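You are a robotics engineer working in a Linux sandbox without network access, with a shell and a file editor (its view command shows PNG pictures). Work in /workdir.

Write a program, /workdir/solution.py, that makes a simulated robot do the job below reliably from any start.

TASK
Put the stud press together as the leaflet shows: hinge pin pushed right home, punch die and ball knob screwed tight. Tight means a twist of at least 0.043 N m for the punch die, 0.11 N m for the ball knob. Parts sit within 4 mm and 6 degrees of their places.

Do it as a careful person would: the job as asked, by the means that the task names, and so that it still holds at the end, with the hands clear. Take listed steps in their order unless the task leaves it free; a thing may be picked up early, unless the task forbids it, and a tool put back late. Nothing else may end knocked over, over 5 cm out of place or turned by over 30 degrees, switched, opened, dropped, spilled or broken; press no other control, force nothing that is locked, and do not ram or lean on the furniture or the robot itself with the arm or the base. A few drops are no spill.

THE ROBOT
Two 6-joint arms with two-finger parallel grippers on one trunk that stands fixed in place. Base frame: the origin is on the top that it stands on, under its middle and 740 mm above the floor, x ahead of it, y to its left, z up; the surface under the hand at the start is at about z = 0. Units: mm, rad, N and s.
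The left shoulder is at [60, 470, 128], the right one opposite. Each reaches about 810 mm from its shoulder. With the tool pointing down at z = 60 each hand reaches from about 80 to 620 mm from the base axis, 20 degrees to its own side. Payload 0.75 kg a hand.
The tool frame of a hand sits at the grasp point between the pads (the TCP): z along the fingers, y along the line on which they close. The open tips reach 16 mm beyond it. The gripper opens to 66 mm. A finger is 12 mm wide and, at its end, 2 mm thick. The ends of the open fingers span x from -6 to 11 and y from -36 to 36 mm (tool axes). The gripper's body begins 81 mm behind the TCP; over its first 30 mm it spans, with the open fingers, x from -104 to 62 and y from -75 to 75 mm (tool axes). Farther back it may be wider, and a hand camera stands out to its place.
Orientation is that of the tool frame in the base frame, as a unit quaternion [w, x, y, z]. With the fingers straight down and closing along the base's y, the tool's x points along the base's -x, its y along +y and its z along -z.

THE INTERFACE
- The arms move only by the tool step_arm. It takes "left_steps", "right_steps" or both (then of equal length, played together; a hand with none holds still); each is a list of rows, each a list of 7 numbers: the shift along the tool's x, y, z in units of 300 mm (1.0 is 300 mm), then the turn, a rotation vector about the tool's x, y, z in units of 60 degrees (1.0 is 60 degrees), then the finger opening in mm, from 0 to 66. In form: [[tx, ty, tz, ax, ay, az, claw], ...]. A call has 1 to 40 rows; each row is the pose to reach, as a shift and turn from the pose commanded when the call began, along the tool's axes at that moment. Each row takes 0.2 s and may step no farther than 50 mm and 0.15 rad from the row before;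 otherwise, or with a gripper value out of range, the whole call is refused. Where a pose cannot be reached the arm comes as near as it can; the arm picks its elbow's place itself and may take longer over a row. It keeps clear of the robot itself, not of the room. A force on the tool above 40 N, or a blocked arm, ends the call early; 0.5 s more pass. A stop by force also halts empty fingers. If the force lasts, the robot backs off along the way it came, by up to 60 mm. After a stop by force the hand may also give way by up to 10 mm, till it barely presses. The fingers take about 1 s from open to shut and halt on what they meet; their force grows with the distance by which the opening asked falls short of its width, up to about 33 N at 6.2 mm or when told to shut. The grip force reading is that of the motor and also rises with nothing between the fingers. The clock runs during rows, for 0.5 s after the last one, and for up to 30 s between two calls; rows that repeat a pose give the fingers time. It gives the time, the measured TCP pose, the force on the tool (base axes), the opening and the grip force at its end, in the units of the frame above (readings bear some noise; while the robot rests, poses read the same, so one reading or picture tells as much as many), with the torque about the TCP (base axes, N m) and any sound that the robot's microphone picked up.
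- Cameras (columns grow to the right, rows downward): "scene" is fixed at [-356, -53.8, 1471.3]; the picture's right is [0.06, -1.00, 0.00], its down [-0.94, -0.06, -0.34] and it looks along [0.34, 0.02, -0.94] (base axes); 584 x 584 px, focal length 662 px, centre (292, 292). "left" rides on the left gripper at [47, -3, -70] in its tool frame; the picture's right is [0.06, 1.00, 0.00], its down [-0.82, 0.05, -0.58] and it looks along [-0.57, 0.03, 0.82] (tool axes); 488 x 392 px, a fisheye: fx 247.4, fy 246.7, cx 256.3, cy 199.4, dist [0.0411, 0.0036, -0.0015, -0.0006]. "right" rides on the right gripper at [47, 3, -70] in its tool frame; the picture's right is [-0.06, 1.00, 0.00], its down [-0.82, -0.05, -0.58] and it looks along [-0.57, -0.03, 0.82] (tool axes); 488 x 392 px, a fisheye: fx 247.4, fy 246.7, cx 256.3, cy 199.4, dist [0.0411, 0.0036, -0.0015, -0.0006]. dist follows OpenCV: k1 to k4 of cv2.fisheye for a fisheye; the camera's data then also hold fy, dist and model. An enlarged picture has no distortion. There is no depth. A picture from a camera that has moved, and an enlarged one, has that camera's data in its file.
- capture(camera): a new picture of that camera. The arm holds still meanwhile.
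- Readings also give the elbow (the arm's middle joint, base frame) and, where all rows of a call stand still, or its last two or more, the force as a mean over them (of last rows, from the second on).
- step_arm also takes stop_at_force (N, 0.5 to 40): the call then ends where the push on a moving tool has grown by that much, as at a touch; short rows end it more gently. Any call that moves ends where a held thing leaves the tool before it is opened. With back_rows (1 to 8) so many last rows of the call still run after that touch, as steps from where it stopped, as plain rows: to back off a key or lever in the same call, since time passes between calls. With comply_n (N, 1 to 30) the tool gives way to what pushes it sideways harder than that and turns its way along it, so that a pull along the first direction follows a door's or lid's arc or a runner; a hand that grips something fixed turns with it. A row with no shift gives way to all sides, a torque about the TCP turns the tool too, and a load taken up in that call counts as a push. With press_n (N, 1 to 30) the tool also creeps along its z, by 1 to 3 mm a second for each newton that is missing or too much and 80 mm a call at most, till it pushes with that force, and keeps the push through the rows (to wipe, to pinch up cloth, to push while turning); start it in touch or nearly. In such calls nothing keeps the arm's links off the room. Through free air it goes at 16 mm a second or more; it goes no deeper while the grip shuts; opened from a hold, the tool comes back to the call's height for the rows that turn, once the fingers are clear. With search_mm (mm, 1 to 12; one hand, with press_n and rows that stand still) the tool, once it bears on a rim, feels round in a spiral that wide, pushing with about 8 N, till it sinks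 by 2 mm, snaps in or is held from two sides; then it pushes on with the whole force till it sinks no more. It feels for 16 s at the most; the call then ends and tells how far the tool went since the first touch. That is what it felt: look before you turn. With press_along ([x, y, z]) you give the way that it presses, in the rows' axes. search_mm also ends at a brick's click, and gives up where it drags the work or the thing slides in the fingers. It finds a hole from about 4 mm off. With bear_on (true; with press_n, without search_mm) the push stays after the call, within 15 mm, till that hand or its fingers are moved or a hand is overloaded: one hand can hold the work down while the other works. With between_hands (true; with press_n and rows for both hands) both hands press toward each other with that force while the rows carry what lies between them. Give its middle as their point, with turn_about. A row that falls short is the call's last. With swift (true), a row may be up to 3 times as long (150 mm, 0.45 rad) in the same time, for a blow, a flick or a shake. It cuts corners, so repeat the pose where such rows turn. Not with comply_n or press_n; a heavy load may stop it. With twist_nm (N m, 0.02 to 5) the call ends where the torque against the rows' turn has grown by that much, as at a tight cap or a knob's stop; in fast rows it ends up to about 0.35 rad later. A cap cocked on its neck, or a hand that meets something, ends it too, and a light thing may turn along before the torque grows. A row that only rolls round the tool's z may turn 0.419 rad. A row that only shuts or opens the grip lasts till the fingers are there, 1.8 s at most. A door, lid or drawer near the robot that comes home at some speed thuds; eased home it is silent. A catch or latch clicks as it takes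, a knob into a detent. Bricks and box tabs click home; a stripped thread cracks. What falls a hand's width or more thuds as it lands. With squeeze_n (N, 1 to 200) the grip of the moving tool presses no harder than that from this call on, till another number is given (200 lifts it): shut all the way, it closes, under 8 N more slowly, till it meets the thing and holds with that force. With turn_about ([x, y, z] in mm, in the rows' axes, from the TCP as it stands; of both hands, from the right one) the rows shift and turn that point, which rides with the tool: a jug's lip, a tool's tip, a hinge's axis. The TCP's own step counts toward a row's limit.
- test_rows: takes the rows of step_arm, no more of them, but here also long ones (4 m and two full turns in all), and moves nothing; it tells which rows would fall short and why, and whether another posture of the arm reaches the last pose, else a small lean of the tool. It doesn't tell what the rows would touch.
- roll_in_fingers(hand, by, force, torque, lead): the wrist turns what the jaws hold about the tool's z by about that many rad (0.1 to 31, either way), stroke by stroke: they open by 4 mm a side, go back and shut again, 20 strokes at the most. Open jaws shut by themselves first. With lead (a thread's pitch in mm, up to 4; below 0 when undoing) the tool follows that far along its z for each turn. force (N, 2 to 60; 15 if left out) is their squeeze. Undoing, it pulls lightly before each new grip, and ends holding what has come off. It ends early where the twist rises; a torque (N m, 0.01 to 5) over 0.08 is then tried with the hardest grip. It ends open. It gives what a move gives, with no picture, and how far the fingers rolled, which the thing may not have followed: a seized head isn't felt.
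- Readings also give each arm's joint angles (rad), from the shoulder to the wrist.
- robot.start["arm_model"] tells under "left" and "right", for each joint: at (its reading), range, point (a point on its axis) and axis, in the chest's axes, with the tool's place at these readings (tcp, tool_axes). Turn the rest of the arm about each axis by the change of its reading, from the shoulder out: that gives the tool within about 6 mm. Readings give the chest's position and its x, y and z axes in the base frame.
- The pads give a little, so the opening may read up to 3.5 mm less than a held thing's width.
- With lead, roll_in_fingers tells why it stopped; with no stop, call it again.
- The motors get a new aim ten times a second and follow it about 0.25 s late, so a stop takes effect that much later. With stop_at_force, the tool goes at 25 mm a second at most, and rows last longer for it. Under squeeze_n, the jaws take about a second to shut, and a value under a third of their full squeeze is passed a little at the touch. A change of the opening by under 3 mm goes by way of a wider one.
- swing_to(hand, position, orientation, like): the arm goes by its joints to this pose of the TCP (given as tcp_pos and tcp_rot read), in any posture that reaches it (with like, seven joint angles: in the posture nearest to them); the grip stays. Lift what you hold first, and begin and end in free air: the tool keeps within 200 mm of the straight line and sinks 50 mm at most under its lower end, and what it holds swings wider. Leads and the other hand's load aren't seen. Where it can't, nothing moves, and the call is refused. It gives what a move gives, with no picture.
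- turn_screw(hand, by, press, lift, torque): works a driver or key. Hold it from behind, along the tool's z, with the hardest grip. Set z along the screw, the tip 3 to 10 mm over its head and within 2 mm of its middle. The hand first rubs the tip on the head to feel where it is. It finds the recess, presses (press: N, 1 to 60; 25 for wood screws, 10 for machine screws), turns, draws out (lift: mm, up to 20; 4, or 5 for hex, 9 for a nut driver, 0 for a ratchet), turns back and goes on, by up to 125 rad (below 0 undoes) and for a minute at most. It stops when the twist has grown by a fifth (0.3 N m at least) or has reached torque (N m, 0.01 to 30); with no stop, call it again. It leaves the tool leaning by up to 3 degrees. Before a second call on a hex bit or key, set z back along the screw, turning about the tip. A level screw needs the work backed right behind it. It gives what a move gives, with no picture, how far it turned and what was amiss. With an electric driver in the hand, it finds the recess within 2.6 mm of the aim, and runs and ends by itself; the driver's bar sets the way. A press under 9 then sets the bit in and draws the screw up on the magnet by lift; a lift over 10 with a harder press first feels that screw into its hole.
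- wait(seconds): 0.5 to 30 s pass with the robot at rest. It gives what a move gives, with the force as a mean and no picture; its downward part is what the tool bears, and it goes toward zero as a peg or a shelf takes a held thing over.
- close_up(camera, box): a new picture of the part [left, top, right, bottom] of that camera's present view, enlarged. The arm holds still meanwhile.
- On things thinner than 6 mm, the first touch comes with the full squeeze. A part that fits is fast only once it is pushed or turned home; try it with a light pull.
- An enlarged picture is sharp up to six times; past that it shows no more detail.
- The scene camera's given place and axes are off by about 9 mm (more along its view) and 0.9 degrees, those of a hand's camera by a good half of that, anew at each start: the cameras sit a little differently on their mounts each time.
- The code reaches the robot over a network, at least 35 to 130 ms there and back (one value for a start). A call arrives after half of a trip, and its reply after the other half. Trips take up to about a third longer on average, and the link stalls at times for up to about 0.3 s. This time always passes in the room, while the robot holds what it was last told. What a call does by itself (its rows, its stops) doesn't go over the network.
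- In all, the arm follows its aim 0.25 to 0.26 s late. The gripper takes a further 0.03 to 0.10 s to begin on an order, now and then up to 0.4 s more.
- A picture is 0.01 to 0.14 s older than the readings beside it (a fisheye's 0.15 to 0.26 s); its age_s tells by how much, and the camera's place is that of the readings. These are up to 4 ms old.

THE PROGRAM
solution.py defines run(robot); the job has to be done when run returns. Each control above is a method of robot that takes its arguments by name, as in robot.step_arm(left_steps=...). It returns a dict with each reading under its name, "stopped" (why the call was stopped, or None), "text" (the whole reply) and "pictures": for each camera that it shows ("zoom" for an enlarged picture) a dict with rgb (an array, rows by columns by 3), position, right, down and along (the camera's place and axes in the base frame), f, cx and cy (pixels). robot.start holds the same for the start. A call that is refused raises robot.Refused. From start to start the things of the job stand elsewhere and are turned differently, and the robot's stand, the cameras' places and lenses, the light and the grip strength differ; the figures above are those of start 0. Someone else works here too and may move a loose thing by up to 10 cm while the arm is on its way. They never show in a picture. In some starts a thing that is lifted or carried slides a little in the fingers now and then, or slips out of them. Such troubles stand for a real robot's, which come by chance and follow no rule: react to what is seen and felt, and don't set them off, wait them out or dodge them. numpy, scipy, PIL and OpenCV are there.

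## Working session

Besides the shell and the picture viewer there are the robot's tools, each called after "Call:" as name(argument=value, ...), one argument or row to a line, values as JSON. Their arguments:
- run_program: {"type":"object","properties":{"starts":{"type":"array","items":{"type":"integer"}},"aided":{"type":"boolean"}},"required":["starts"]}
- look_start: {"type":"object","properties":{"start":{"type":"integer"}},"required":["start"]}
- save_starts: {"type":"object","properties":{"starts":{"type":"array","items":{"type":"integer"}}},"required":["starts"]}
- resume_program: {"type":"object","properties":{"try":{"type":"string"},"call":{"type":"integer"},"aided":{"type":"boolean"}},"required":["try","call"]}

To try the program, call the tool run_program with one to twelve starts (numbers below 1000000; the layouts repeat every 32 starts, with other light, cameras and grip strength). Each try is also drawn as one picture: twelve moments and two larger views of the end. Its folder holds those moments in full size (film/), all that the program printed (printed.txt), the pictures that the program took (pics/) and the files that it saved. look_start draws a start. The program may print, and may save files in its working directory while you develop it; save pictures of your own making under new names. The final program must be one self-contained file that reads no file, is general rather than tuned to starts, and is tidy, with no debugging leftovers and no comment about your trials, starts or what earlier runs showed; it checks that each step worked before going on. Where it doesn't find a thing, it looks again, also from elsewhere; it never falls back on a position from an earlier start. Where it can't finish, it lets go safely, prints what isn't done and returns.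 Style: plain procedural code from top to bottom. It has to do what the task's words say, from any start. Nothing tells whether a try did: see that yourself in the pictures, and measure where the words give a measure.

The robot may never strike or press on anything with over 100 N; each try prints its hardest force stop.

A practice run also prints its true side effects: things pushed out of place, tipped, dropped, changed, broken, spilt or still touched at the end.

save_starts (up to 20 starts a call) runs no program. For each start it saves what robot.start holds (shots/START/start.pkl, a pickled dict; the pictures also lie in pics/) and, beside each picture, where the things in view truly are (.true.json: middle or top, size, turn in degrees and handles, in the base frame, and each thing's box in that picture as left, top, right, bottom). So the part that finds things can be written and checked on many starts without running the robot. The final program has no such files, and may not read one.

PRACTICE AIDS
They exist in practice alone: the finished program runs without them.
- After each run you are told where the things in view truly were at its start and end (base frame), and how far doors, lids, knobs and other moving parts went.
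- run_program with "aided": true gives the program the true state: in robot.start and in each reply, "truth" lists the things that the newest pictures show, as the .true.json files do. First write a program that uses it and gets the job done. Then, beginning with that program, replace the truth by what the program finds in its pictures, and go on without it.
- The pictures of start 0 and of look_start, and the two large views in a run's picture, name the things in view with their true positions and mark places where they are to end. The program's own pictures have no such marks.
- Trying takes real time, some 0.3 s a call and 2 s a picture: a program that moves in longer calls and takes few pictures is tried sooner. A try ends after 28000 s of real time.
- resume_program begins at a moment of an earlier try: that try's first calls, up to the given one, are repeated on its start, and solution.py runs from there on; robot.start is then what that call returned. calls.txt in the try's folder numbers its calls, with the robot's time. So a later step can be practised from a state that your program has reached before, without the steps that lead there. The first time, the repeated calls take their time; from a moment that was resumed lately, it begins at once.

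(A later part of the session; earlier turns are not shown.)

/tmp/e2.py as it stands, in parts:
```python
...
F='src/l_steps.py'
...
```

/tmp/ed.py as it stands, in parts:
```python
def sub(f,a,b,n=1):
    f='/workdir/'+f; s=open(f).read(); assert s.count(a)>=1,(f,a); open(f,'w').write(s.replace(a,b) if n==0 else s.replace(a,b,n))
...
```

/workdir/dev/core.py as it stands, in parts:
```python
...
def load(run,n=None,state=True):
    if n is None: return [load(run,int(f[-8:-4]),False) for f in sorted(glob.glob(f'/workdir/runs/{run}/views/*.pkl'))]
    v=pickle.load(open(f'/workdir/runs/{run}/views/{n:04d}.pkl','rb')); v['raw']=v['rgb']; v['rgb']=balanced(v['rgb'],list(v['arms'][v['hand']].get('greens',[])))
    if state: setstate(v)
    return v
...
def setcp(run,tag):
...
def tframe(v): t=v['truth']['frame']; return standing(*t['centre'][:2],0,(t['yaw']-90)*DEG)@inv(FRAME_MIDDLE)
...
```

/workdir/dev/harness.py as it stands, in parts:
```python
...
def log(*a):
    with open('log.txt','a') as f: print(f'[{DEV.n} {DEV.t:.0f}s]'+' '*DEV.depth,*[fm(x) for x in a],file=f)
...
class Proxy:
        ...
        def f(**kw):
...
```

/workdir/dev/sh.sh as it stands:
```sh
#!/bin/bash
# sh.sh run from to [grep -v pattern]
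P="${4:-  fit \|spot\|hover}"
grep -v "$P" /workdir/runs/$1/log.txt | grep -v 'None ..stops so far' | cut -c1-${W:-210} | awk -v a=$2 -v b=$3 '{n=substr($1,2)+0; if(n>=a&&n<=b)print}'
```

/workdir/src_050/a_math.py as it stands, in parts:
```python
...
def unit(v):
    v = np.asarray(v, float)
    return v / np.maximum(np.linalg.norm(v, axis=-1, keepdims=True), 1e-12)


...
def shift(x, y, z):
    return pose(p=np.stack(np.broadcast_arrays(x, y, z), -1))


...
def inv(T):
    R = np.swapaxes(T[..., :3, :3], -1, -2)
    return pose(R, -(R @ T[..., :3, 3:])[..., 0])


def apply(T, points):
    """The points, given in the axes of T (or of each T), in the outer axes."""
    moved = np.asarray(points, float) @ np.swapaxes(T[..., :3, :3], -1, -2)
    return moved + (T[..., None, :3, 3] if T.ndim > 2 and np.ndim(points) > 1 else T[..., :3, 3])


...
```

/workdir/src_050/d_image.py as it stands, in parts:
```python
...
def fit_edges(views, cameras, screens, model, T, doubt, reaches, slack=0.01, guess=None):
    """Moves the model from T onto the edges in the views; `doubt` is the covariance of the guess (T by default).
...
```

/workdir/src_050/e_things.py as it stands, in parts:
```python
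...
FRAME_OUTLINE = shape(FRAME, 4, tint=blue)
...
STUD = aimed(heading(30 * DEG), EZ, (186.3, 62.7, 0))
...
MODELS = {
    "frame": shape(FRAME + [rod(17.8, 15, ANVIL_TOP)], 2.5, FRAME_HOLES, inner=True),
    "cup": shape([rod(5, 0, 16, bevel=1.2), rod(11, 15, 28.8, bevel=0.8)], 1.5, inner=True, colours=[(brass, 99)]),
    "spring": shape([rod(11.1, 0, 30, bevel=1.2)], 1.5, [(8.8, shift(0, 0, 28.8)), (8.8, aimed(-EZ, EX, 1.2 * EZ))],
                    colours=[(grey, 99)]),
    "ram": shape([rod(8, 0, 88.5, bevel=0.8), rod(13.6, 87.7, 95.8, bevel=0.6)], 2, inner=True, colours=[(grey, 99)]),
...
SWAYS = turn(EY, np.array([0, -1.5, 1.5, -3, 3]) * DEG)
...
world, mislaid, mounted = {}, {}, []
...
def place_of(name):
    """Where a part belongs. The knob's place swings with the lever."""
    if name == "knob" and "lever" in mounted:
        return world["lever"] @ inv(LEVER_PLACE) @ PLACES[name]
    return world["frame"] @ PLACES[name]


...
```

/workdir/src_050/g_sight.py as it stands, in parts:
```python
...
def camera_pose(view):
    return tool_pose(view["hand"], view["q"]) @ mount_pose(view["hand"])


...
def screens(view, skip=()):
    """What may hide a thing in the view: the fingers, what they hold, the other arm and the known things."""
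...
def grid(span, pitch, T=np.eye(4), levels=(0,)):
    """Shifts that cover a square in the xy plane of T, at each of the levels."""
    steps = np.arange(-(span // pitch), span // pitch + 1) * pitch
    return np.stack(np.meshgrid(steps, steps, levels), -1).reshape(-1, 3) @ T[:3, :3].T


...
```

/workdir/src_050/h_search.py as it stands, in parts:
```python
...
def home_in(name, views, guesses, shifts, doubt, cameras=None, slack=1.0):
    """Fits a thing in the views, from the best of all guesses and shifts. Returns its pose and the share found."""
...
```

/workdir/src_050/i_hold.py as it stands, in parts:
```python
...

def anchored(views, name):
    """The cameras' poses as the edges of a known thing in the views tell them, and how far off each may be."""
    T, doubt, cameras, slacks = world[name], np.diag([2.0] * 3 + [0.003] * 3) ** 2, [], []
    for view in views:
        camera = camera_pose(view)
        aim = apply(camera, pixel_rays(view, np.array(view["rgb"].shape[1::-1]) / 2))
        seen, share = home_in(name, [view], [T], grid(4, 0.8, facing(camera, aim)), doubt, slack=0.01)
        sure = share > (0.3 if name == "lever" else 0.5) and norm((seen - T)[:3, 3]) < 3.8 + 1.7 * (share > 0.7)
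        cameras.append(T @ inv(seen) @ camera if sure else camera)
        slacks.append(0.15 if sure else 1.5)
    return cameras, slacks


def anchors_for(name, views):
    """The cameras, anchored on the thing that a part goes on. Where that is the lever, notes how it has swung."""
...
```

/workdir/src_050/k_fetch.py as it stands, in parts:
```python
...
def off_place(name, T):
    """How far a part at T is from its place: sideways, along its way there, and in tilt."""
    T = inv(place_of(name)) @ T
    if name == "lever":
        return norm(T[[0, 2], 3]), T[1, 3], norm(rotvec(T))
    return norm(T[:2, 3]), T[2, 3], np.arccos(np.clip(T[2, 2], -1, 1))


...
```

View /tmp/m.png

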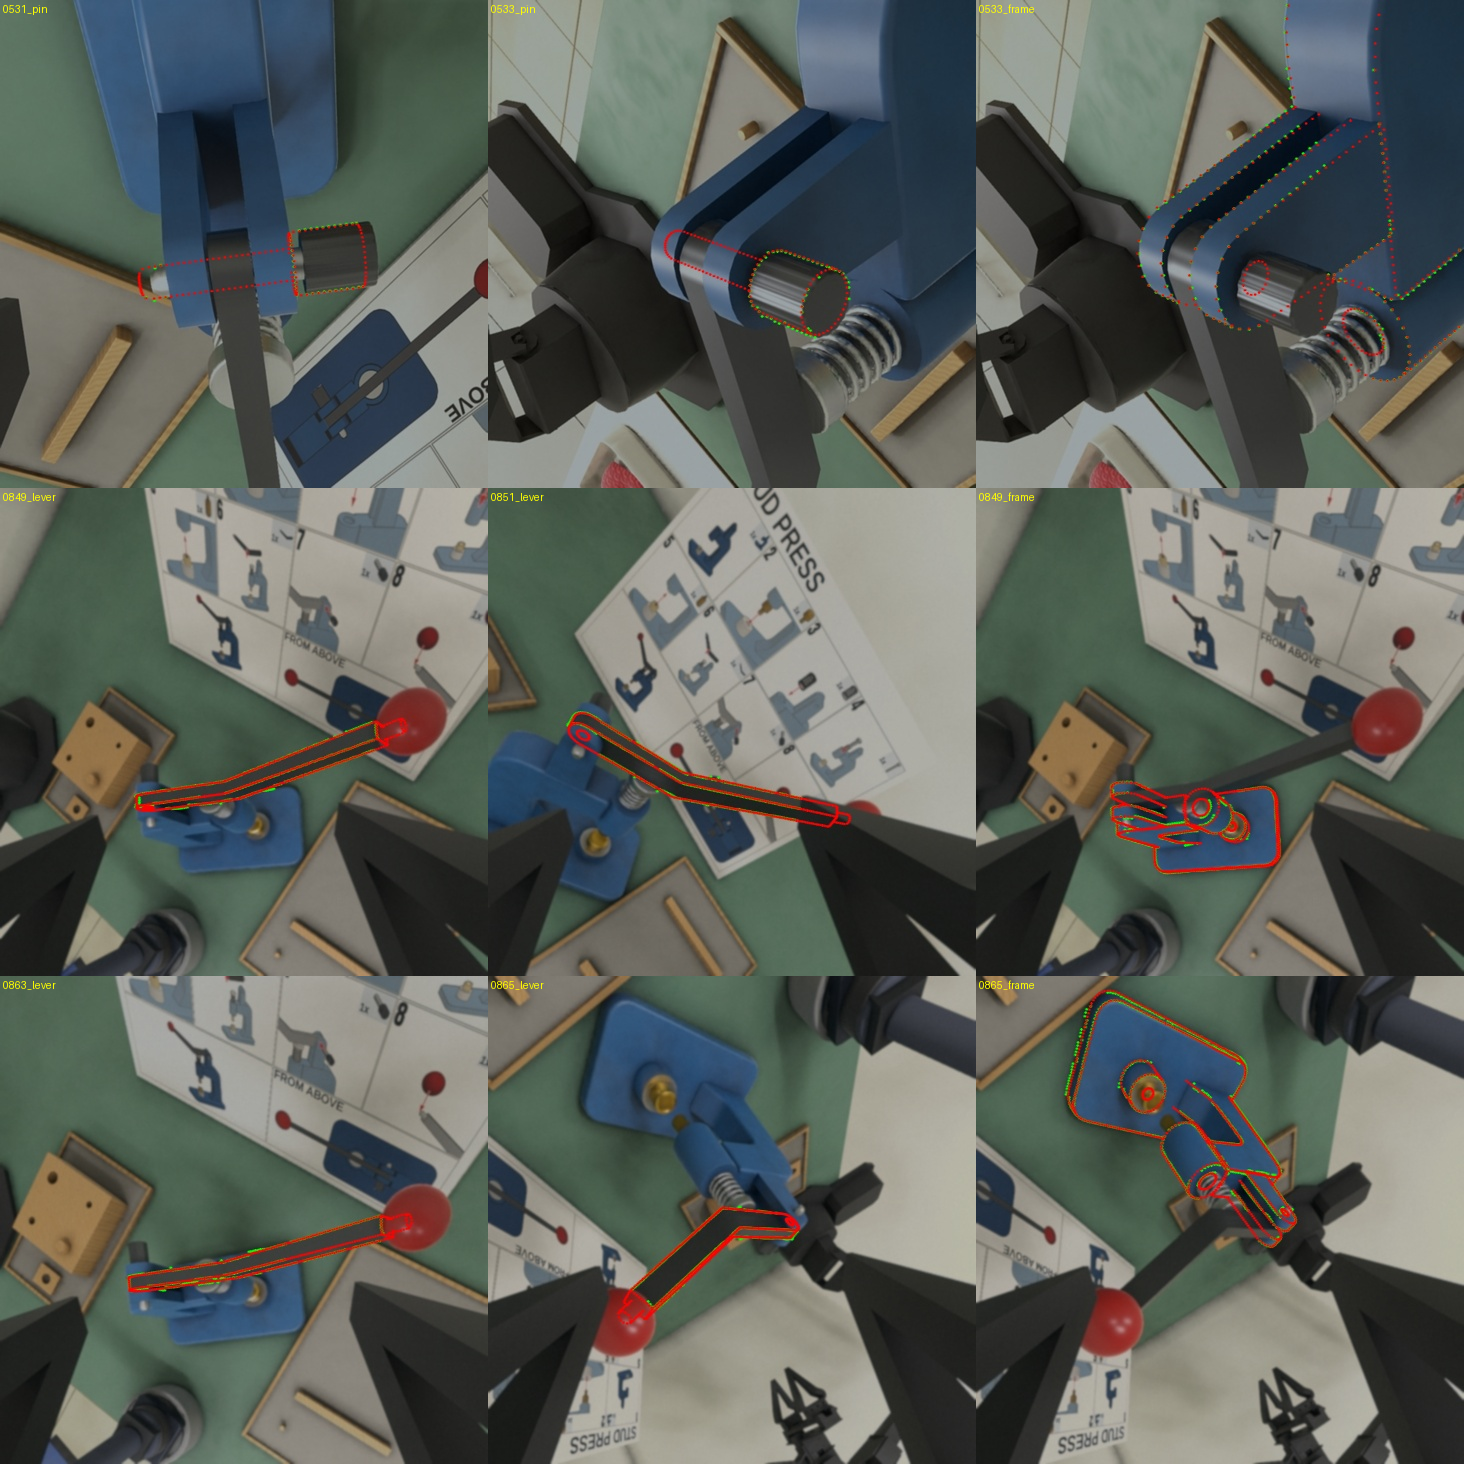

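```bash
cd /workdir && cat > /tmp/t3.py <<'EOF'
exec(open('/workdir/dev/core.py').read())
import re
E=[]
for s in (11,0,3,5,14,33,34,36,38,42,44,47):
    run=f'050_start{s}'
    L=open(f'runs/{run}/log.txt').read().split('\n')
    i0=[i for i,l in enumerate(L) if '>> straighten' in l][0]
    for i,l in enumerate(L):
        if "inspect ['lever'" in l and i>i0:
            ns=[eval(re.search(r'fit lever (\[.*?\])',x).group(1)) for x in L[i-3:i] if 'fit lever' in x][-1]
            setcp(run,'knob')
            V=[load(run,n) for n in ns]
            place=place_of('lever'); F=inv(world['frame']); t=V[-1]['truth']; TF=inv(tframe(V[-1]))
            # refine truth with the ram as reference
            ty=apply(TF,t['knob']['centre'])[1]
            out=[]
            for mode in range(5):
                anchors=anchors_for('lever',V) if mode!=2 else ([camera_pose(v) for v in V],[1.0,1.0])
                if mode>=3:
                    cams=[]
                    for v in V:
                        c=camera_pose(v); T0=world['frame']
                        T1,g,sh=fit_edges([v],[c],[screens(v,['frame'])],MODELS['frame'] if mode==3 else FRAME_OUTLINE,T0,np.diag([2.]*3+[0.008]*3)**2,(4,3,2.5,1.5,1))
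                        cams.append(T0@inv(T1)@c)
                    anchors=cams,[0.3,0.3]
                A=np.kron(np.eye(2),place[:3,:3])
                doubt=np.diag([2.5] * 3 + [0.03] * 3) ** 2 if mode==0 else A@np.diag([.5,.5,.5,0.005,0.03,0.002])**2@A.T
                T,sh=home_in('lever',V,place@SWAYS,grid(4, 1.3, place, range(-3, 4)),doubt,*anchors)
                out.append((F@T@STUD@shift(0,0,15))[1,3]-ty)
            E.append(out)
            print(s,ns,round(ty,1),np.round(out,1),[ (unit(apply(F,camera_pose(v)[:3,3])-(40,0,228))).round(1).tolist() for v in V])
E=np.array(E); print(E.mean(0).round(1),np.sqrt((E**2).mean(0)).round(1))
EOF
python3 /tmp/t3.py
```

```text
11 [833, 836] 3.2 [3.  2.7 3.4 2.1 0.9] [[0.3, -0.4, 0.8], [0.9, 0.3, 0.5]]
11 [849, 851] -1.0 [5.  2.7 1.8 1.3 0.2] [[0.3, -0.3, 0.9], [-0.3, -0.7, 0.7]]
11 [863, 865] -6.0 [3.3 3.3 3.1 2.  1.9] [[0.3, -0.2, 0.9], [0.7, -0.5, 0.4]]
0 [624, 626] -0.2 [1.7 1.9 2.1 1.5 1.5] [[0.7, -0.3, 0.6], [-0.1, -0.4, 0.9]]
3 [636, 638] 2.6 [ 0.1  0.1  0.1  0.2 -0.4] [[0.3, -0.3, 0.9], [0.0, -0.9, 0.4]]
3 [655, 657] 1.2 [-0.2  1.   0.2  0.1  0.3] [[0.6, -0.2, 0.8], [-0.1, -0.3, 0.9]]
5 [761, 763] 0.2 [ 1.7  1.6  2.3  0.  -0.3] [[0.4, -0.2, 0.9], [0.8, 0.2, 0.6]]
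14 [626, 628] -2.7 [2.9 2.7 3.6 1.9 1.8] [[0.2, -0.4, 0.9], [0.8, 0.2, 0.5]]
33 [673, 676] 0.8 [ 0.5  0.3  0.5 -0.2  0. ] [[0.8, -0.3, 0.6], [-0.2, -0.3, 0.9]]
34 [638, 640] 0.8 [1.3 1.  0.6 1.1 1.7] [[0.3, -0.4, 0.9], [-0.2, -0.9, 0.4]]
34 [659, 661] -0.6 [1.5 1.4 1.2 1.4 1.5] [[0.3, -0.1, 0.9], [0.8, 0.3, 0.5]]
36 [883, 885] 4.9 [ 0.  -0.1  0.2 -0.5 -0.6] [[0.2, -0.3, 0.9], [0.8, -0.3, 0.5]]
36 [902, 904] 0.7 [ 0.1 -0.2 -1.2 -1.2 -1.5] [[0.3, -0.2, 0.9], [-0.3, -0.7, 0.7]]
38 [776, 778] -1.0 [1.1 0.9 1.  0.6 0.2] [[0.7, -0.4, 0.6], [-0.0, -0.3, 1.0]]
42 [536, 538] -1.4 [1.  1.  1.1 0.3 0.1] [[0.5, -0.3, 0.8], [-0.3, -0.2, 0.9]]
44 [568, 570] 2.6 [ 0.3 -0.  -0.5 -0.5  0.1] [[0.2, -0.4, 0.9], [0.8, -0.2, 0.5]]
44 [583, 585] -0.2 [-0.1 -0.6 -1.5 -1.5 -1.3] [[0.3, -0.2, 0.9], [-0.4, -0.7, 0.7]]
47 [542, 544] 4.0 [ 0.6  0.3  0.3 -0.4 -0. ] [[0.3, -0.4, 0.9], [0.8, -0.4, 0.5]]
47 [557, 559] -0.2 [-0.   0.   0.5 -1.3 -1.5] [[0.3, -0.0, 0.9], [0.8, -0.4, 0.4]]
[1.3 1.1 1.  0.4 0.2] [1.9 1.5 1.7 1.2 1.1]
```

```bash
cd /workdir && cat > /tmp/t4.py <<'EOF'
exec(open('/workdir/dev/core.py').read())
import re
E=[]
for run in sorted(glob.glob('runs/049_*')+glob.glob('runs/050_*')):
    run=run[5:]
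    L=open(f'runs/{run}/log.txt').read().split('\n')
    for i,l in enumerate(L):
        if "inspect ['pin'" in l:
            ns=[eval(re.search(r'fit pin (\[.*?\])',x).group(1)) for x in L[i-4:i] if 'fit pin' in x][-1]
            setcp(run,'lever')
            V=[load(run,n) for n in ns]
            place=place_of('pin'); t=V[-1]['truth']; TF=inv(tframe(V[-1]))
            ty=apply(TF,t['pin']['centre'])[1]-5.0
            if ty>8: continue
            anchors=anchors_for('pin',V); out=[]
            doubt, shifts = np.diag([2.5] * 3 + [0.03] * 3) ** 2, grid(4, 1.3, place, range(-3, 4))
            T,sh=home_in('pin',V,[place],shifts,doubt,*anchors); out+=[off_place('pin',T)[1],sh]
            A=np.kron(np.eye(2),place[:3,:3])
            doubt=A@np.diag([.7,.7,2.5,0.02,0.02,0.03])**2@A.T
            fits=[home_in('pin',V,[place@shift(0,0,g)],grid(1.3,1.3,place,(-1,0,1)),doubt,*anchors) for g in (0,2,4,6)]
            T,sh=max(fits,key=lambda f:f[1]); out+=[off_place('pin',T)[1],sh]
            E.append([ty]+out)
            print(run,ns,round(ty,1),np.round(out,2),anchors[1], '***' if abs(out[0]-ty)>1.5 or abs(out[2]-ty)>1.5 else '')
E=np.array(E); print(np.sqrt(((E[:,[1,3]]-E[:,:1])**2).mean(0)))
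EOF
python3 /tmp/t4.py
```

```text
049_start1 [434, 436] 2.9 [2.67 0.68 2.72 0.63] [0.15, 0.15] 
049_start1 [443, 445] 0.1 [0.07 0.74 0.11 0.74] [0.15, 0.15] 
049_start1 [780, 782] 2.3 [2.12 0.7  1.65 0.65] [0.15, 0.15] 
049_start1 [789, 791] 0.1 [-0.01  0.79 -0.01  0.8 ] [0.15, 0.15] 
049_start10 [476, 478] 4.0 [4.12 0.75 4.12 0.74] [0.15, 0.15] 
049_start10 [485, 487] -0.2 [0.08 0.76 0.25 0.81] [0.15, 0.15] 
049_start10 [634, 636] 1.2 [1.05 0.74 1.06 0.75] [0.15, 0.15] 
049_start10 [642, 644] -0.2 [-0.25  0.75 -0.27  0.76] [0.15, 0.15] 
049_start12 [399, 401] 1.2 [1.21 0.64 1.22 0.65] [0.15, 0.15] 
049_start12 [407, 409] -0.2 [0.5  0.7  0.48 0.69] [0.15, 0.15] 
049_start12 [578, 580] 1.2 [1.29 0.71 1.29 0.72] [0.15, 0.15] 
049_start12 [588, 591] -0.2 [0.28 0.6  0.27 0.59] [0.15, 0.15] 
049_start13 [482, 484] 2.6 [2.38 0.7  2.37 0.66] [0.15, 0.15] 
049_start13 [493, 495] -0.2 [0.46 0.78 0.46 0.79] [0.15, 0.15] 
049_start13 [636, 638] 2.6 [2.17 0.7  2.17 0.7 ] [0.15, 0.15] 
049_start13 [647, 649] -0.2 [-0.01  0.74  0.    0.75] [0.15, 0.15] 
049_start15 [378, 380] 0.6 [0.31 0.79 0.31 0.77] [0.15, 0.15] 
049_start15 [529, 531] 1.4 [0.71 0.75 0.71 0.75] [0.15, 0.15] 
049_start2 [594, 597] 0.8 [1.37 0.57 1.31 0.56] [0.15, 0.15] 
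049_start2 [606, 608] -0.6 [0.24 0.8  0.28 0.77] [0.15, 1.5] 
049_start2 [808, 810] 1.5 [1.5  0.72 1.51 0.71] [0.15, 0.15] 
049_start2 [816, 818] 0.1 [ 0.01  0.58 -0.02  0.6 ] [0.15, 0.15] 
049_start4 [388, 390] 2.2 [2.45 0.72 2.42 0.7 ] [0.15, 0.15] 
049_start4 [400, 402] 0.0 [0.15 0.78 0.09 0.76] [0.15, 0.15] 
049_start4 [539, 541] 0.4 [1.36 0.73 1.36 0.76] [0.15, 0.15] 
049_start4 [548, 551] -0.3 [ 0.07  0.73 -0.03  0.64] [0.15, 0.15] 
049_start6 [476, 478] 0.9 [1.41 0.75 1.51 0.69] [0.15, 0.15] 
049_start6 [485, 488] 0.1 [0.39 0.62 0.25 0.69] [0.15, 0.15] 
049_start6 [642, 644] 0.1 [0.46 0.61 0.44 0.62] [0.15, 0.15] 
049_start7 [426, 428] 5.6 [5.07 0.65 5.07 0.68] [0.15, 0.15] 
049_start7 [434, 436] 0.6 [0.23 0.76 0.24 0.75] [0.15, 0.15] 
049_start7 [561, 563] 2.0 [1.66 0.69 1.92 0.75] [0.15, 0.15] 
049_start7 [570, 572] 0.6 [0.15 0.83 0.1  0.84] [0.15, 0.15] 
049_start8 [476, 478] 3.4 [2.88 0.75 2.85 0.77] [0.15, 0.15] 
049_start8 [487, 489] -0.2 [0.12 0.74 0.12 0.7 ] [0.15, 0.15] 
049_start8 [613, 615] 2.0 [1.51 0.82 1.35 0.77] [0.15, 0.15] 
049_start8 [624, 626] -0.2 [-0.19  0.6  -0.2   0.62] [0.15, 0.15] 
049_start9 [406, 408] 0.6 [0.43 0.81 0.42 0.81] [0.15, 0.15] 
049_start9 [536, 538] 1.3 [1.37 0.89 1.13 0.82] [0.15, 0.15] 
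049_start9 [546, 549] 0.6 [0.07 0.67 0.08 0.58] [0.15, 0.15] 
050_start0 [408, 410] 4.8 [4.43 0.69 4.4  0.71] [0.15, 0.15] 
050_start0 [418, 420] 0.6 [0.04 0.7  0.03 0.73] [0.15, 0.15] 
050_start0 [609, 611] 1.7 [2.16 0.68 2.21 0.67] [0.15, 0.15] 
050_start0 [619, 621] 0.6 [0.19 0.77 0.25 0.76] [0.15, 0.15] 
050_start11 [688, 691] 0.6 [0.9  0.73 0.89 0.73] [0.15, 0.15] 
050_start11 [698, 700] -0.2 [ 0.01  0.77 -0.09  0.76] [0.15, 0.15] 
050_start11 [820, 822] 2.0 [1.92 0.81 2.08 0.8 ] [0.15, 0.15] 
050_start11 [828, 830] -0.2 [ 0.06  0.78 -0.01  0.77] [0.15, 0.15] 
050_start14 [477, 479] 0.9 [0.58 0.65 0.36 0.69] [0.15, 0.15] 
050_start14 [610, 612] 4.4 [3.77 0.62 3.86 0.65] [0.15, 0.15] 
050_start14 [621, 623] 0.2 [0.22 0.84 0.22 0.84] [0.15, 0.15] 
050_start3 [499, 502] -0.2 [0.17 0.58 0.4  0.64] [0.15, 0.15] 
050_start3 [622, 624] 2.0 [2.46 0.71 2.42 0.73] [0.15, 0.15] 
050_start3 [631, 633] -0.2 [0.14 0.74 0.15 0.74] [0.15, 0.15] 
050_start33 [522, 524] 2.9 [3.49 0.75 3.51 0.75] [0.15, 0.15] 
050_start33 [530, 532] 0.1 [0.21 0.63 0.17 0.69] [0.15, 0.15] 
050_start33 [655, 657] 1.5 [1.66 0.69 1.72 0.76] [0.15, 0.15] 
050_start33 [667, 670] 0.1 [-0.07  0.73 -0.09  0.74] [0.15, 0.15] 
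050_start34 [469, 471] 3.2 [3.51 0.58 3.46 0.58] [0.15, 0.15] 
050_start34 [478, 480] -0.4 [0.1  0.73 0.08 0.73] [0.15, 0.15] 
050_start34 [624, 626] 1.8 [1.56 0.7  1.42 0.68] [0.15, 0.15] 
050_start34 [633, 635] -0.4 [0.16 0.57 0.17 0.58] [0.15, 0.15] 
050_start36 [563, 565] -0.1 [0.4  0.73 0.41 0.72] [0.15, 0.15] 
050_start36 [867, 869] -0.1 [0.85 0.73 0.86 0.72] [0.15, 0.15] 
050_start36 [878, 880] -0.1 [-0.24  0.73 -0.24  0.74] [0.15, 0.15] 
050_start38 [612, 614] 0.4 [0.97 0.79 0.97 0.77] [0.15, 0.15] 
050_start38 [620, 622] 0.4 [0.25 0.74 0.25 0.73] [0.15, 0.15] 
050_start38 [761, 763] 1.8 [2.38 0.76 2.38 0.76] [0.15, 0.15] 
050_start38 [770, 773] 0.4 [ 0.03  0.76 -0.08  0.74] [0.15, 0.15] 
050_start42 [374, 377] 2.9 [3.42 0.76 3.43 0.77] [0.15, 0.15] 
050_start42 [385, 387] 0.1 [0.1  0.76 0.03 0.74] [0.15, 0.15] 
050_start42 [531, 533] 3.6 [0.05 0.55 2.94 0.77] [0.15, 0.15] ***
050_start44 [427, 429] -0.2 [0.08 0.66 0.09 0.66] [0.15, 0.15] 
050_start44 [553, 555] 1.2 [1.04 0.6  1.02 0.62] [0.15, 0.15] 
050_start44 [563, 565] -0.2 [0.26 0.83 0.25 0.84] [0.15, 0.15] 
050_start47 [367, 369] 2.8 [1.86 0.75 1.88 0.73] [0.15, 0.15] 
050_start47 [376, 378] -0.0 [0.31 0.81 0.31 0.82] [0.15, 0.15] 
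050_start47 [527, 530] 2.1 [1.72 0.77 1.73 0.77] [0.15, 0.15] 
050_start47 [537, 539] -0.0 [0.3  0.75 0.33 0.73] [0.15, 0.15] 
050_start5 [607, 609] 1.7 [1.48 0.69 1.5  0.67] [0.15, 0.15] 
050_start5 [617, 619] 0.3 [-0.04  0.72 -0.18  0.62] [0.15, 0.15] 
050_start5 [746, 748] 1.7 [1.58 0.62 1.52 0.61] [0.15, 0.15] 
050_start5 [756, 758] 0.3 [-0.11  0.69 -0.13  0.7 ] [0.15, 0.15] 
[0.56 0.43]
```

```bash
cd /workdir && python3 - <<'EOF'
exec(open('/workdir/dev/ed.py').read())
sub('src/i_hold.py','''def anchored(views, name):
    """The cameras' poses as the edges of a known thing in the views tell them, and how far off each may be."""
    T, doubt, cameras, slacks = world[name], np.diag([2.0] * 3 + [0.003] * 3) ** 2, [], []''','''def anchored(views, name, askew=0.003):
    """The cameras' poses as the edges of a known thing in the views tell them, and how far off each may be."""
    T, doubt, cameras, slacks = world[name], np.diag([2.0] * 3 + [askew] * 3) ** 2, [], []''')
s=open('/tmp/t3.py').read()
s=s.replace("range(5)","range(7)").replace("if mode>=3:","if mode>=5: anchors=anchored(V,'frame',0.008 if mode==5 else 0.015)\n                elif mode>=3:").replace("print(s,ns,","print(s,ns,anchors[1],")
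open('/tmp/t3.py','w').write(s)
EOF
python3 /tmp/t3.py | cut -c1-90
```

```text
11 [833, 836] [0.15, 0.15] 3.2 [3.  2.7 3.4 2.1 0.9 2.1 1.5] [[0.3, -0.4, 0.8], [0.9, 0.3,
11 [849, 851] [0.15, 0.15] -1.0 [5.  2.7 1.8 1.3 0.2 1.6 0.9] [[0.3, -0.3, 0.9], [-0.3, -0
11 [863, 865] [0.15, 0.15] -6.0 [3.3 3.3 3.1 2.  1.9 2.  1.5] [[0.3, -0.2, 0.9], [0.7, -0.
0 [624, 626] [0.15, 0.15] -0.2 [1.7 1.9 2.1 1.5 1.5 1.3 0.9] [[0.7, -0.3, 0.6], [-0.1, -0.
3 [636, 638] [0.15, 0.15] 2.6 [ 0.1  0.1  0.1  0.2 -0.4  0.1  0. ] [[0.3, -0.3, 0.9], [0.0
3 [655, 657] [0.15, 0.15] 1.2 [-0.2  1.   0.2  0.1  0.3  0.3 -0.1] [[0.6, -0.2, 0.8], [-0.
5 [761, 763] [0.15, 0.15] 0.2 [ 1.7  1.6  2.3  0.  -0.3  0.1 -0.7] [[0.4, -0.2, 0.9], [0.8
14 [626, 628] [0.15, 0.15] -2.7 [2.9 2.7 3.6 1.9 1.8 2.  1.7] [[0.2, -0.4, 0.9], [0.8, 0.2
33 [673, 676] [0.15, 0.15] 0.8 [ 0.5  0.3  0.5 -0.2  0.  -0.3 -0.5] [[0.8, -0.3, 0.6], [-0
34 [638, 640] [0.15, 0.15] 0.8 [1.3 1.  0.6 1.1 1.7 1.2 1.3] [[0.3, -0.4, 0.9], [-0.2, -0.
34 [659, 661] [0.15, 0.15] -0.6 [1.5 1.4 1.2 1.4 1.5 1.5 1.5] [[0.3, -0.1, 0.9], [0.8, 0.3
36 [883, 885] [0.15, 0.15] 4.9 [ 0.  -0.1  0.2 -0.5 -0.6 -0.6 -0.9] [[0.2, -0.3, 0.9], [0.
36 [902, 904] [0.15, 0.15] 0.7 [ 0.1 -0.2 -1.2 -1.2 -1.5 -1.1 -1.5] [[0.3, -0.2, 0.9], [-0
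38 [776, 778] [0.15, 0.15] -1.0 [1.1 0.9 1.  0.6 0.2 0.6 0.5] [[0.7, -0.4, 0.6], [-0.0, -0
42 [536, 538] [0.15, 0.15] -1.4 [1.  1.  1.1 0.3 0.1 0.3 0. ] [[0.5, -0.3, 0.8], [-0.3, -0
44 [568, 570] [0.15, 0.15] 2.6 [ 0.3 -0.  -0.5 -0.5  0.1 -0.5 -0.8] [[0.2, -0.4, 0.9], [0.
44 [583, 585] [0.15, 0.15] -0.2 [-0.1 -0.6 -1.5 -1.5 -1.3 -1.4 -1.7] [[0.3, -0.2, 0.9], [-
47 [542, 544] [0.15, 0.15] 4.0 [ 0.6  0.3  0.3 -0.4 -0.  -0.3 -0.9] [[0.3, -0.4, 0.9], [0.
47 [557, 559] [0.15, 0.15] -0.2 [-0.   0.   0.5 -1.3 -1.5 -1.3 -1.9] [[0.3, -0.0, 0.9], [0
[1.3 1.1 1.  0.4 0.2 0.4 0.1] [1.9 1.5 1.7 1.2 1.1 1.2 1.1]
```

```bash
cd /workdir && W=210 dev/sh.sh 050_start11 0 60 | tail -20; echo; W=210 dev/sh.sh 050_start11 280 600 "fit frame\|anchors_for" | grep -v "   > " | head -150
```

```text
[3 5s] search_frame [True, 0.87, [262.1, 54.4], 179.6]
[48 130s] !!! SETBACK the leaflet was not found whole>look_round>look_round>find_leaflet>_sb
[48 130s] >> clear_hands
[52 135s] search_frame [True, 0.8, [255.8, 52.9], 179.46]

[284 580s]        fit ram [282, 284] 0.81 moved [-0.2, -0.3, -0.4, -0.4, -0.0, 0.0]
[284 580s]   inspect ['ram', True, [[211.2, -12.5, 139.6], 'z', [-0.0, 0.01, 1.0], 'aside 0.4 gap -0.4 tilt 0.4', 'TRUE [210.0, -15.0, 140.0] in frame [-0.2, 0.1, 140.0] yaw 166.0 tilt 0']]
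[284 580s] CHECKPOINT ram call 284 real 730 cpu 62
[284 580s] >> locate punch
[288 591s]       fit punch [286, 288] 0.83 moved [-1.9, -0.2, -0.8, -0.1, 0.1, -1.2]
[288 591s]  look_closely ['punch', True, [[95.3, 295.9, 20.4], 'z', [-0.0, -0.0, -1.0], '', 'TRUE [96.0, 294.0, 21.0] in frame [-312.1, 106.0, 21.0] yaw -150.0 tilt 0']]
[288 591s] >> fit_punch
[288 591s]  choose_grasp ['punch', inf, '']
[288 591s]  >> restage punch
[288 591s]   >> take left punch
[290 598s]         fit punch [290] 0.79 moved [-0.2, -0.0, -0.0, -0.2, -0.1, -0.2]
[297 605s]   take [13.9, 17.7]
[298 607s]   >> put_down left
[301 613s]         fit punch [301] 0.65 moved [-0.9, -0.4, 1.1, 0.1, 0.1, 0.1]
[301 613s]         fit punch [301] 0.71 moved [-0.6, -1.0, 0.8, 1.0, 0.9, 0.4]
[301 613s]    gauge punch aside 0.7 gap -126.3 tilt 0.1 lag [-0.2 -0.2  0.9] fingers 13.6
[305 618s]    >> let_go left
[308 622s]   >> locate punch
[312 628s]         fit punch [310, 312] 0.7 moved [0.4, 0.4, -1.8, -0.1, 0.0, 3.0]
[312 628s]    look_closely ['punch', True, [[211.9, -13.3, 202.8], 'z', [0.0, -0.0, -1.0], 'aside 0.9 gap -117.7 tilt 0.1', 'TRUE [210.0, -15.0, 203.0] in frame [-0.2, 0.1, 203.0] yaw 136.0 tilt 0']]
[312 628s]  choose_grasp ['punch', 10.91, [0.0, 29, 'tool z', [-0.8, -0.5, -0.2]]]
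[312 628s]  >> take left punch
[314 632s]        fit punch [314] 0.69 moved [-3.1, -1.2, 1.4, -0.0, -0.1, 0.1]
[320 639s]  take [13.6, 18.5]
[321 641s]  >> bring left 16
[326 658s]       fit punch [325, 326] 0.37 moved [-0.4, -0.6, 0.7, -2.2, 1.9, -0.0]
[326 658s]       fit punch [325, 326] 0.41 moved [0.4, 0.4, 0.2, -1.2, 1.0, -0.0]
[326 658s]  gauge punch aside 2.7 gap 15.3 tilt 3.3 lag [-0.4  2.1  0.1] fingers 13.6
[327 660s]  hover punch aside 0.2 gap 13.8 tilt 0.3 lag [0.  0.2 0.9] fingers 13.6
[329 660s]       fit punch [328, 329] 0.36 moved [-1.0, -0.2, -1.2, -0.1, 0.1, -0.0]
[329 660s]       fit punch [328, 329] 0.3 moved [0.5, 1.3, -0.9, -3.1, 2.8, 0.0]
[329 660s]  gauge punch aside 1.2 gap 15.0 tilt 0.4 lag [0.  0.2 0.9] fingers 13.6
[331 663s]  hover punch aside 0.3 gap 12.2 tilt 0.5 lag [-0.3 -0.5 -1.4] fingers 13.6
[333 667s]       fit ram [333] 0.79 moved [-0.3, 2.4, -0.9, 0.0, -0.0, 0.1]
[339 673s]  hover punch aside 0.8 gap 2.8 tilt 0.4 lag [ 0.6  0.7 -0.3] fingers 13.6
[340 673s]       fit ram [340] 0.82 moved [0.1, -0.8, 7.1, 0.4, -0.0, -0.0]
[340 673s]  ram_lift 7.14
[341 677s]  circle ['left', 1.2]
[342 677s]       fit ram [342] 0.81 moved [-0.0, -0.1, 3.2, 0.3, -0.1, -0.0]
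[342 677s]  ram_lift 3.22
[343 681s]  circle ['left', 2]
[344 681s]       fit ram [344] 0.74 moved [-0.2, -0.5, 4.8, 0.4, -0.2, -0.2]
[344 681s]  ram_lift 4.83
[345 684s]  circle ['left', 2.8]
[346 684s]       fit ram [346] 0.84 moved [-0.5, 0.4, 5.1, -0.0, -0.3, 0.3]
[346 684s]  ram_lift 5.1
[347 688s]  circle ['left', 3.6]
[348 688s]       fit ram [348] 0.88 moved [0.1, -0.6, 2.4, 0.4, 0.0, -0.2]
[348 688s]  ram_lift 2.41
[353 694s]  >> screw_home right 200 0.12 0 30
[354 696s]   roll ['right', -2.67, 'q5', -2.59, 'T', 0.11, 'gap', 40.0, 0.1, 'tcp', [-2.1, 1.7, 189.7]]
[359 709s]   roll ['right', 5.3, 'q5', 2.69, 'T', -0.08, 'gap', 24.2, 23.2, 'tcp', [-1.1, 0.9, 189.2]]
[362 714s]   roll ['right', -5.29, 'q5', -2.59, 'T', 0.13, 'gap', 40.3, 0.0, 'tcp', [0.1, -0.6, 188.1]]
[367 728s]   roll ['right', 5.31, 'q5', 2.7, 'T', -0.09, 'gap', 24.8, 23.5, 'tcp', [-0.7, 0.5, 190.3]]
[370 734s]   roll ['right', -5.3, 'q5', -2.58, 'T', 0.07, 'gap', 39.7, 0.0, 'tcp', [-0.1, -1.1, 189.7]]
[375 747s]   roll ['right', 5.3, 'q5', 2.7, 'T', -0.15, 'gap', 24.8, 23.2, 'tcp', [-1.4, 0.7, 190.1]]
[378 754s]   roll ['right', -5.3, 'q5', -2.58, 'T', 0.06, 'gap', 39.7, 0.0, 'tcp', [-1.6, 0.6, 189.6]]
[383 768s]   roll ['right', 5.29, 'q5', 2.7, 'T', -0.07, 'gap', 26.0, 22.4, 'tcp', [-1.6, 1.0, 193.3]]
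[386 773s]   roll ['right', -5.3, 'q5', -2.58, 'T', 0.04, 'gap', 40.0, 0.1, 'tcp', [-1.9, 1.0, 194.8]]
[391 788s]   roll ['right', 5.3, 'q5', 2.69, 'T', -0.08, 'gap', 24.5, 22.8, 'tcp', [-1.2, 2.5, 191.0]]
[394 794s]   roll ['right', -5.29, 'q5', -2.58, 'T', 0.1, 'gap', 39.4, 0.0, 'tcp', [-0.9, 2.8, 191.0]]
[399 812s]   roll ['right', 5.3, 'q5', 2.7, 'T', -0.11, 'gap', 24.5, 23.0, 'tcp', [-0.6, 1.5, 191.0]]
[402 816s]  >> let_go left
[405 820s]  >> locate punch
[410 831s]        fit punch [408, 410] 0.76 moved [-0.8, -0.4, -2.8, -0.1, 0.0, -0.4]
[410 831s]   inspect ['punch', True, [[210.7, -12.9, 82.4], 'z', [-0.0, -0.0, -1.0], 'aside 0.9 gap 2.8 tilt 0.1', 'TRUE [211.0, -14.0, 82.0] in frame [-0.2, 0.1, 82.0] yaw 145.0 tilt 0']]
[410 831s]  !!! SETBACK the punch does not sit right whole>fit_punch>confirm>_sb
[410 831s] >> clear_hands
[415 840s] search_frame [True, 0.87, [182.0, 24.7], -50.74]
[415 840s] >> locate punch
[419 851s]       fit punch [417, 419] 0.77 moved [-0.7, -0.4, -2.8, -0.2, -0.1, -0.5]
[419 851s]       fit punch [417, 419] 0.78 moved [-0.7, -0.4, 3.2, -0.2, -0.1, -0.5]
[419 851s]  inspect ['punch', True, [[211.7, -12.9, 82.4], 'z', [0.0, -0.0, -1.0], 'aside 0.8 gap 2.8 tilt 0.3', 'TRUE [211.0, -14.0, 82.0] in frame [-0.2, 0.1, 82.0] yaw 145.0 tilt 0']]
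[419 851s] >> fit_punch
[419 851s]  choose_grasp ['punch', 3.6, [0.0, 29, 'tool z', [-0.5, -0.8, -0.2]]]
[419 851s]  >> take left punch
[421 855s]        fit punch [421] 0.76 moved [0.7, 1.5, -1.3, 0.0, 0.1, -0.3]
[427 862s]  take [13.6, 17.6]
[430 866s]       fit ram [430] 0.91 moved [0.5, 0.6, 0.6, 0.1, -0.1, -0.0]
[436 873s]  >> screw_home right 200 0.12 0 30
[437 874s]   roll ['right', -2.66, 'q5', -2.58, 'T', 0.07, 'gap', 39.7, 0.0, 'tcp', [0.2, 0.2, 188.4]]
[442 887s]   roll ['right', 5.29, 'q5', 2.7, 'T', -0.12, 'gap', 26.0, 23.1, 'tcp', [-0.3, 0.8, 193.8]]
[445 893s]   roll ['right', -5.29, 'q5', -2.58, 'T', 0.04, 'gap', 40.0, 0.0, 'tcp', [-0.9, 0.9, 197.0]]
[450 906s]   roll ['right', 5.3, 'q5', 2.7, 'T', -0.14, 'gap', 26.0, 23.5, 'tcp', [-0.3, 0.2, 191.1]]
[453 912s]   roll ['right', -5.29, 'q5', -2.58, 'T', 0.04, 'gap', 40.0, 0.1, 'tcp', [0.9, -0.4, 186.1]]
[458 926s]   roll ['right', 5.29, 'q5', 2.69, 'T', -0.09, 'gap', 26.0, 22.9, 'tcp', [0.2, 1.1, 194.0]]
[461 932s]   roll ['right', -5.29, 'q5', -2.58, 'T', 0.08, 'gap', 40.0, 0.0, 'tcp', [-0.5, 3.2, 198.9]]
[466 948s]   roll ['right', 5.29, 'q5', 2.7, 'T', -0.22, 'gap', 26.0, 22.9, 'tcp', [-1.1, 0.7, 190.2]]
[469 954s]   roll ['right', -5.29, 'q5', -2.58, 'T', 0.08, 'gap', 40.0, 0.1, 'tcp', [-1.2, 0.7, 190.0]]
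[474 973s]   roll ['right', 5.29, 'q5', 2.69, 'T', -0.18, 'gap', 26.0, 22.6, 'tcp', [0.9, 0.1, 193.3]]
[477 979s]   roll ['right', -5.28, 'q5', -2.58, 'T', 0.07, 'gap', 40.0, 0.1, 'tcp', [2.5, 0.1, 193.3]]
[482 998s]   roll ['right', 5.29, 'q5', 2.69, 'T', -0.18, 'gap', 26.0, 23.3, 'tcp', [-1.0, 1.3, 189.4]]
[485 1002s]  >> let_go left
[488 1006s]  >> locate punch
[493 1021s]        fit punch [491, 493] 0.62 moved [-0.3, -0.2, -1.1, -0.8, 0.5, 1.0]
[493 1021s]   inspect ['punch', True, [[212.0, -12.9, 84.1], 'z', [-0.01, -0.01, -1.0], 'aside 0.4 gap 1.1 tilt 0.9', 'TRUE [211.0, -14.0, 85.0] in frame [-0.2, 0.1, 85.0] yaw 131.0 tilt 0']]
[493 1021s]  !!! SETBACK the punch does not sit right whole>fit_punch>confirm>_sb
[493 1021s] >> clear_hands
[498 1032s] search_frame [True, 0.87, [182.1, 25.2], -50.22]
[498 1032s] >> locate punch
[502 1040s]       fit punch [500, 502] 0.81 moved [-0.6, 0.1, 0.4, 0.7, -0.8, -0.9]
[502 1040s]  inspect ['punch', True, [[212.4, -11.3, 85.6], 'z', [0.01, 0.01, -1.0], 'aside 0.6 gap -0.4 tilt 1.1', 'TRUE [211.0, -14.0, 85.0] in frame [-0.2, 0.1, 85.0] yaw 131.0 tilt 0']]
[502 1040s] >> fit_punch
[502 1040s]  choose_grasp ['punch', 4.34, [0.0, 29, 'tool z', [-0.6, -0.7, -0.2]]]
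[502 1040s]  >> take left punch
[504 1044s]        fit punch [504] 0.72 moved [0.5, -0.4, -0.8, -0.0, 0.1, -0.1]
[511 1052s]  take [13.6, 17.5]
[513 1055s]       fit ram [513] 0.81 moved [-2.1, 3.3, -0.9, 0.0, 0.0, -0.0]
[519 1061s]  >> screw_home right 200 0.12 0 30
[520 1063s]   roll ['right', -2.67, 'q5', -2.58, 'T', 0.05, 'gap', 40.0, 0.0, 'tcp', [-3.8, 1.3, 187.8]]
[523 1081s]   roll ['right', 5.31, 'q5', 2.68, 'T', -0.19, 'gap', 26.0, 23.0, 'tcp', [-0.8, 0.2, 193.7]]
[526 1087s]   roll ['right', -5.27, 'q5', -2.6, 'T', 0.08, 'gap', 40.0, 0.0, 'tcp', [0.4, -0.5, 196.5]]
[529 1094s]   roll ['right', 5.32, 'q5', -1.77, 'T', 0.2, 'gap', 26.0, 23.4, 'tcp', [1.0, 2.6, 190.7]]
[532 1097s]   roll ['right', -0.83, 'q5', -2.59, 'T', 0.09, 'gap', 40.0, 0.0, 'tcp', [0.6, 2.3, 190.8]]
[537 1118s]   roll ['right', 5.3, 'q5', 2.7, 'T', -0.2, 'gap', 26.4, 23.0, 'tcp', [-1.6, 1.3, 187.0]]
[540 1124s]   roll ['right', -5.29, 'q5', -2.59, 'T', 0.07, 'gap', 40.3, 0.1, 'tcp', [-0.3, 2.3, 185.3]]
[545 1143s]   roll ['right', 5.31, 'q5', 2.7, 'T', -0.17, 'gap', 26.0, 23.1, 'tcp', [-1.3, 0.7, 189.7]]
[548 1149s]   roll ['right', -5.3, 'q5', -2.59, 'T', 0.05, 'gap', 40.0, 0.2, 'tcp', [-0.1, 0.1, 189.3]]
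[553 1169s]   roll ['right', 5.31, 'q5', 2.69, 'T', -0.2, 'gap', 26.0, 23.2, 'tcp', [0.0, 0.7, 190.4]]
[556 1176s]   roll ['right', -5.29, 'q5', -2.59, 'T', 0.06, 'gap', 40.0, 0.1, 'tcp', [1.0, 0.0, 190.4]]
[561 1196s]   roll ['right', 5.3, 'q5', 2.7, 'T', -0.23, 'gap', 26.0, 22.9, 'tcp', [-0.6, 0.8, 195.9]]
[564 1202s]   roll ['right', -5.3, 'q5', -2.58, 'T', 0.06, 'gap', 40.0, 0.1, 'tcp', [-0.6, 1.6, 201.5]]
[569 1223s]   roll ['right', 5.29, 'q5', 2.69, 'T', -0.2, 'gap', 26.0, 22.6, 'tcp', [-1.5, 1.9, 190.3]]
[572 1227s]  >> let_go left
[575 1232s]  >> locate punch
[580 1242s]        fit punch [578, 580] 0.72 moved [-0.8, -0.0, 0.5, 0.7, -1.1, 0.2]
[580 1242s]   inspect ['punch', True, [[212.3, -11.5, 85.6], 'z', [0.02, 0.01, -1.0], 'aside 0.8 gap -0.5 tilt 1.3', 'TRUE [212.0, -14.0, 85.0] in frame [-0.2, -0.5, 85.0] yaw 78.0 tilt 0']]
[580 1242s] CHECKPOINT punch call 580 real 2008 cpu 80
[580 1242s] >> locate lever
[585 1255s]       fit lever [583, 585] 0.3 moved [0.3, 4.5, 1.6, 0.1, 0.1, 1.9]
[585 1255s]  look_closely ['lever', False, [[195.8, -156.9, 23.0], 'z', [-0.0, -0.0, 1.0], '', 'TRUE [202.0, -179.0, 23.0] in frame [119.8, -114.2, 23.0] yaw -67.0 tilt 90']]
[589 1262s]       fit lever [587, 589] 0.22 moved [-0.3, 2.7, 0.4, 0.0, -0.0, 2.1]
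[589 1262s]  look_closely ['lever', False, [[195.8, -156.9, 23.0], 'z', [-0.0, -0.0, 1.0], '', 'TRUE [202.0, -179.0, 23.0] in frame [119.8, -114.2, 23.0] yaw -67.0 tilt 90']]
[589 1262s]  >> seek right ['lever'] [286.0, -117.8, 0.0]
[595 1273s]   still_there ['die tray', True]
[595 1273s]        fit lever tray [591] 0.18 moved [6.8, 1.1, 0.5, 0.0, 0.1, -1.6]
[595 1273s]   still_there ['lever tray', False]
[595 1273s]        fit pin [595] 0.69 moved [-2.4, 0.7, 2.8, -0.3, -0.0, 1.9]
[595 1273s]   still_there ['pin', True]
[595 1273s]   still_there ['knob', True]
[595 1273s]        fit lever tray [593, 591] 0.53 moved [0.9, 0.5, -0.5, 0.1, 0.1, -0.2]
[595 1273s]   spot ('lever tray', [(0.45, 0.53, [202.0, -176.0, 8.0])])
[597 1280s]   spot ('lever tray', [(0.57, 0.53, [202.0, -176.0, 9.0])])
[599 1287s]   spot ('lever tray', [(0.59, 0.67, [202.0, -179.0, 8.0])])
[599 1287s]   spot ('lever', [(0.46, 0.77, [205.0, -175.0, 23.0]), (0.27, 0.39, [248.0, -158.0, 19.0])])
```

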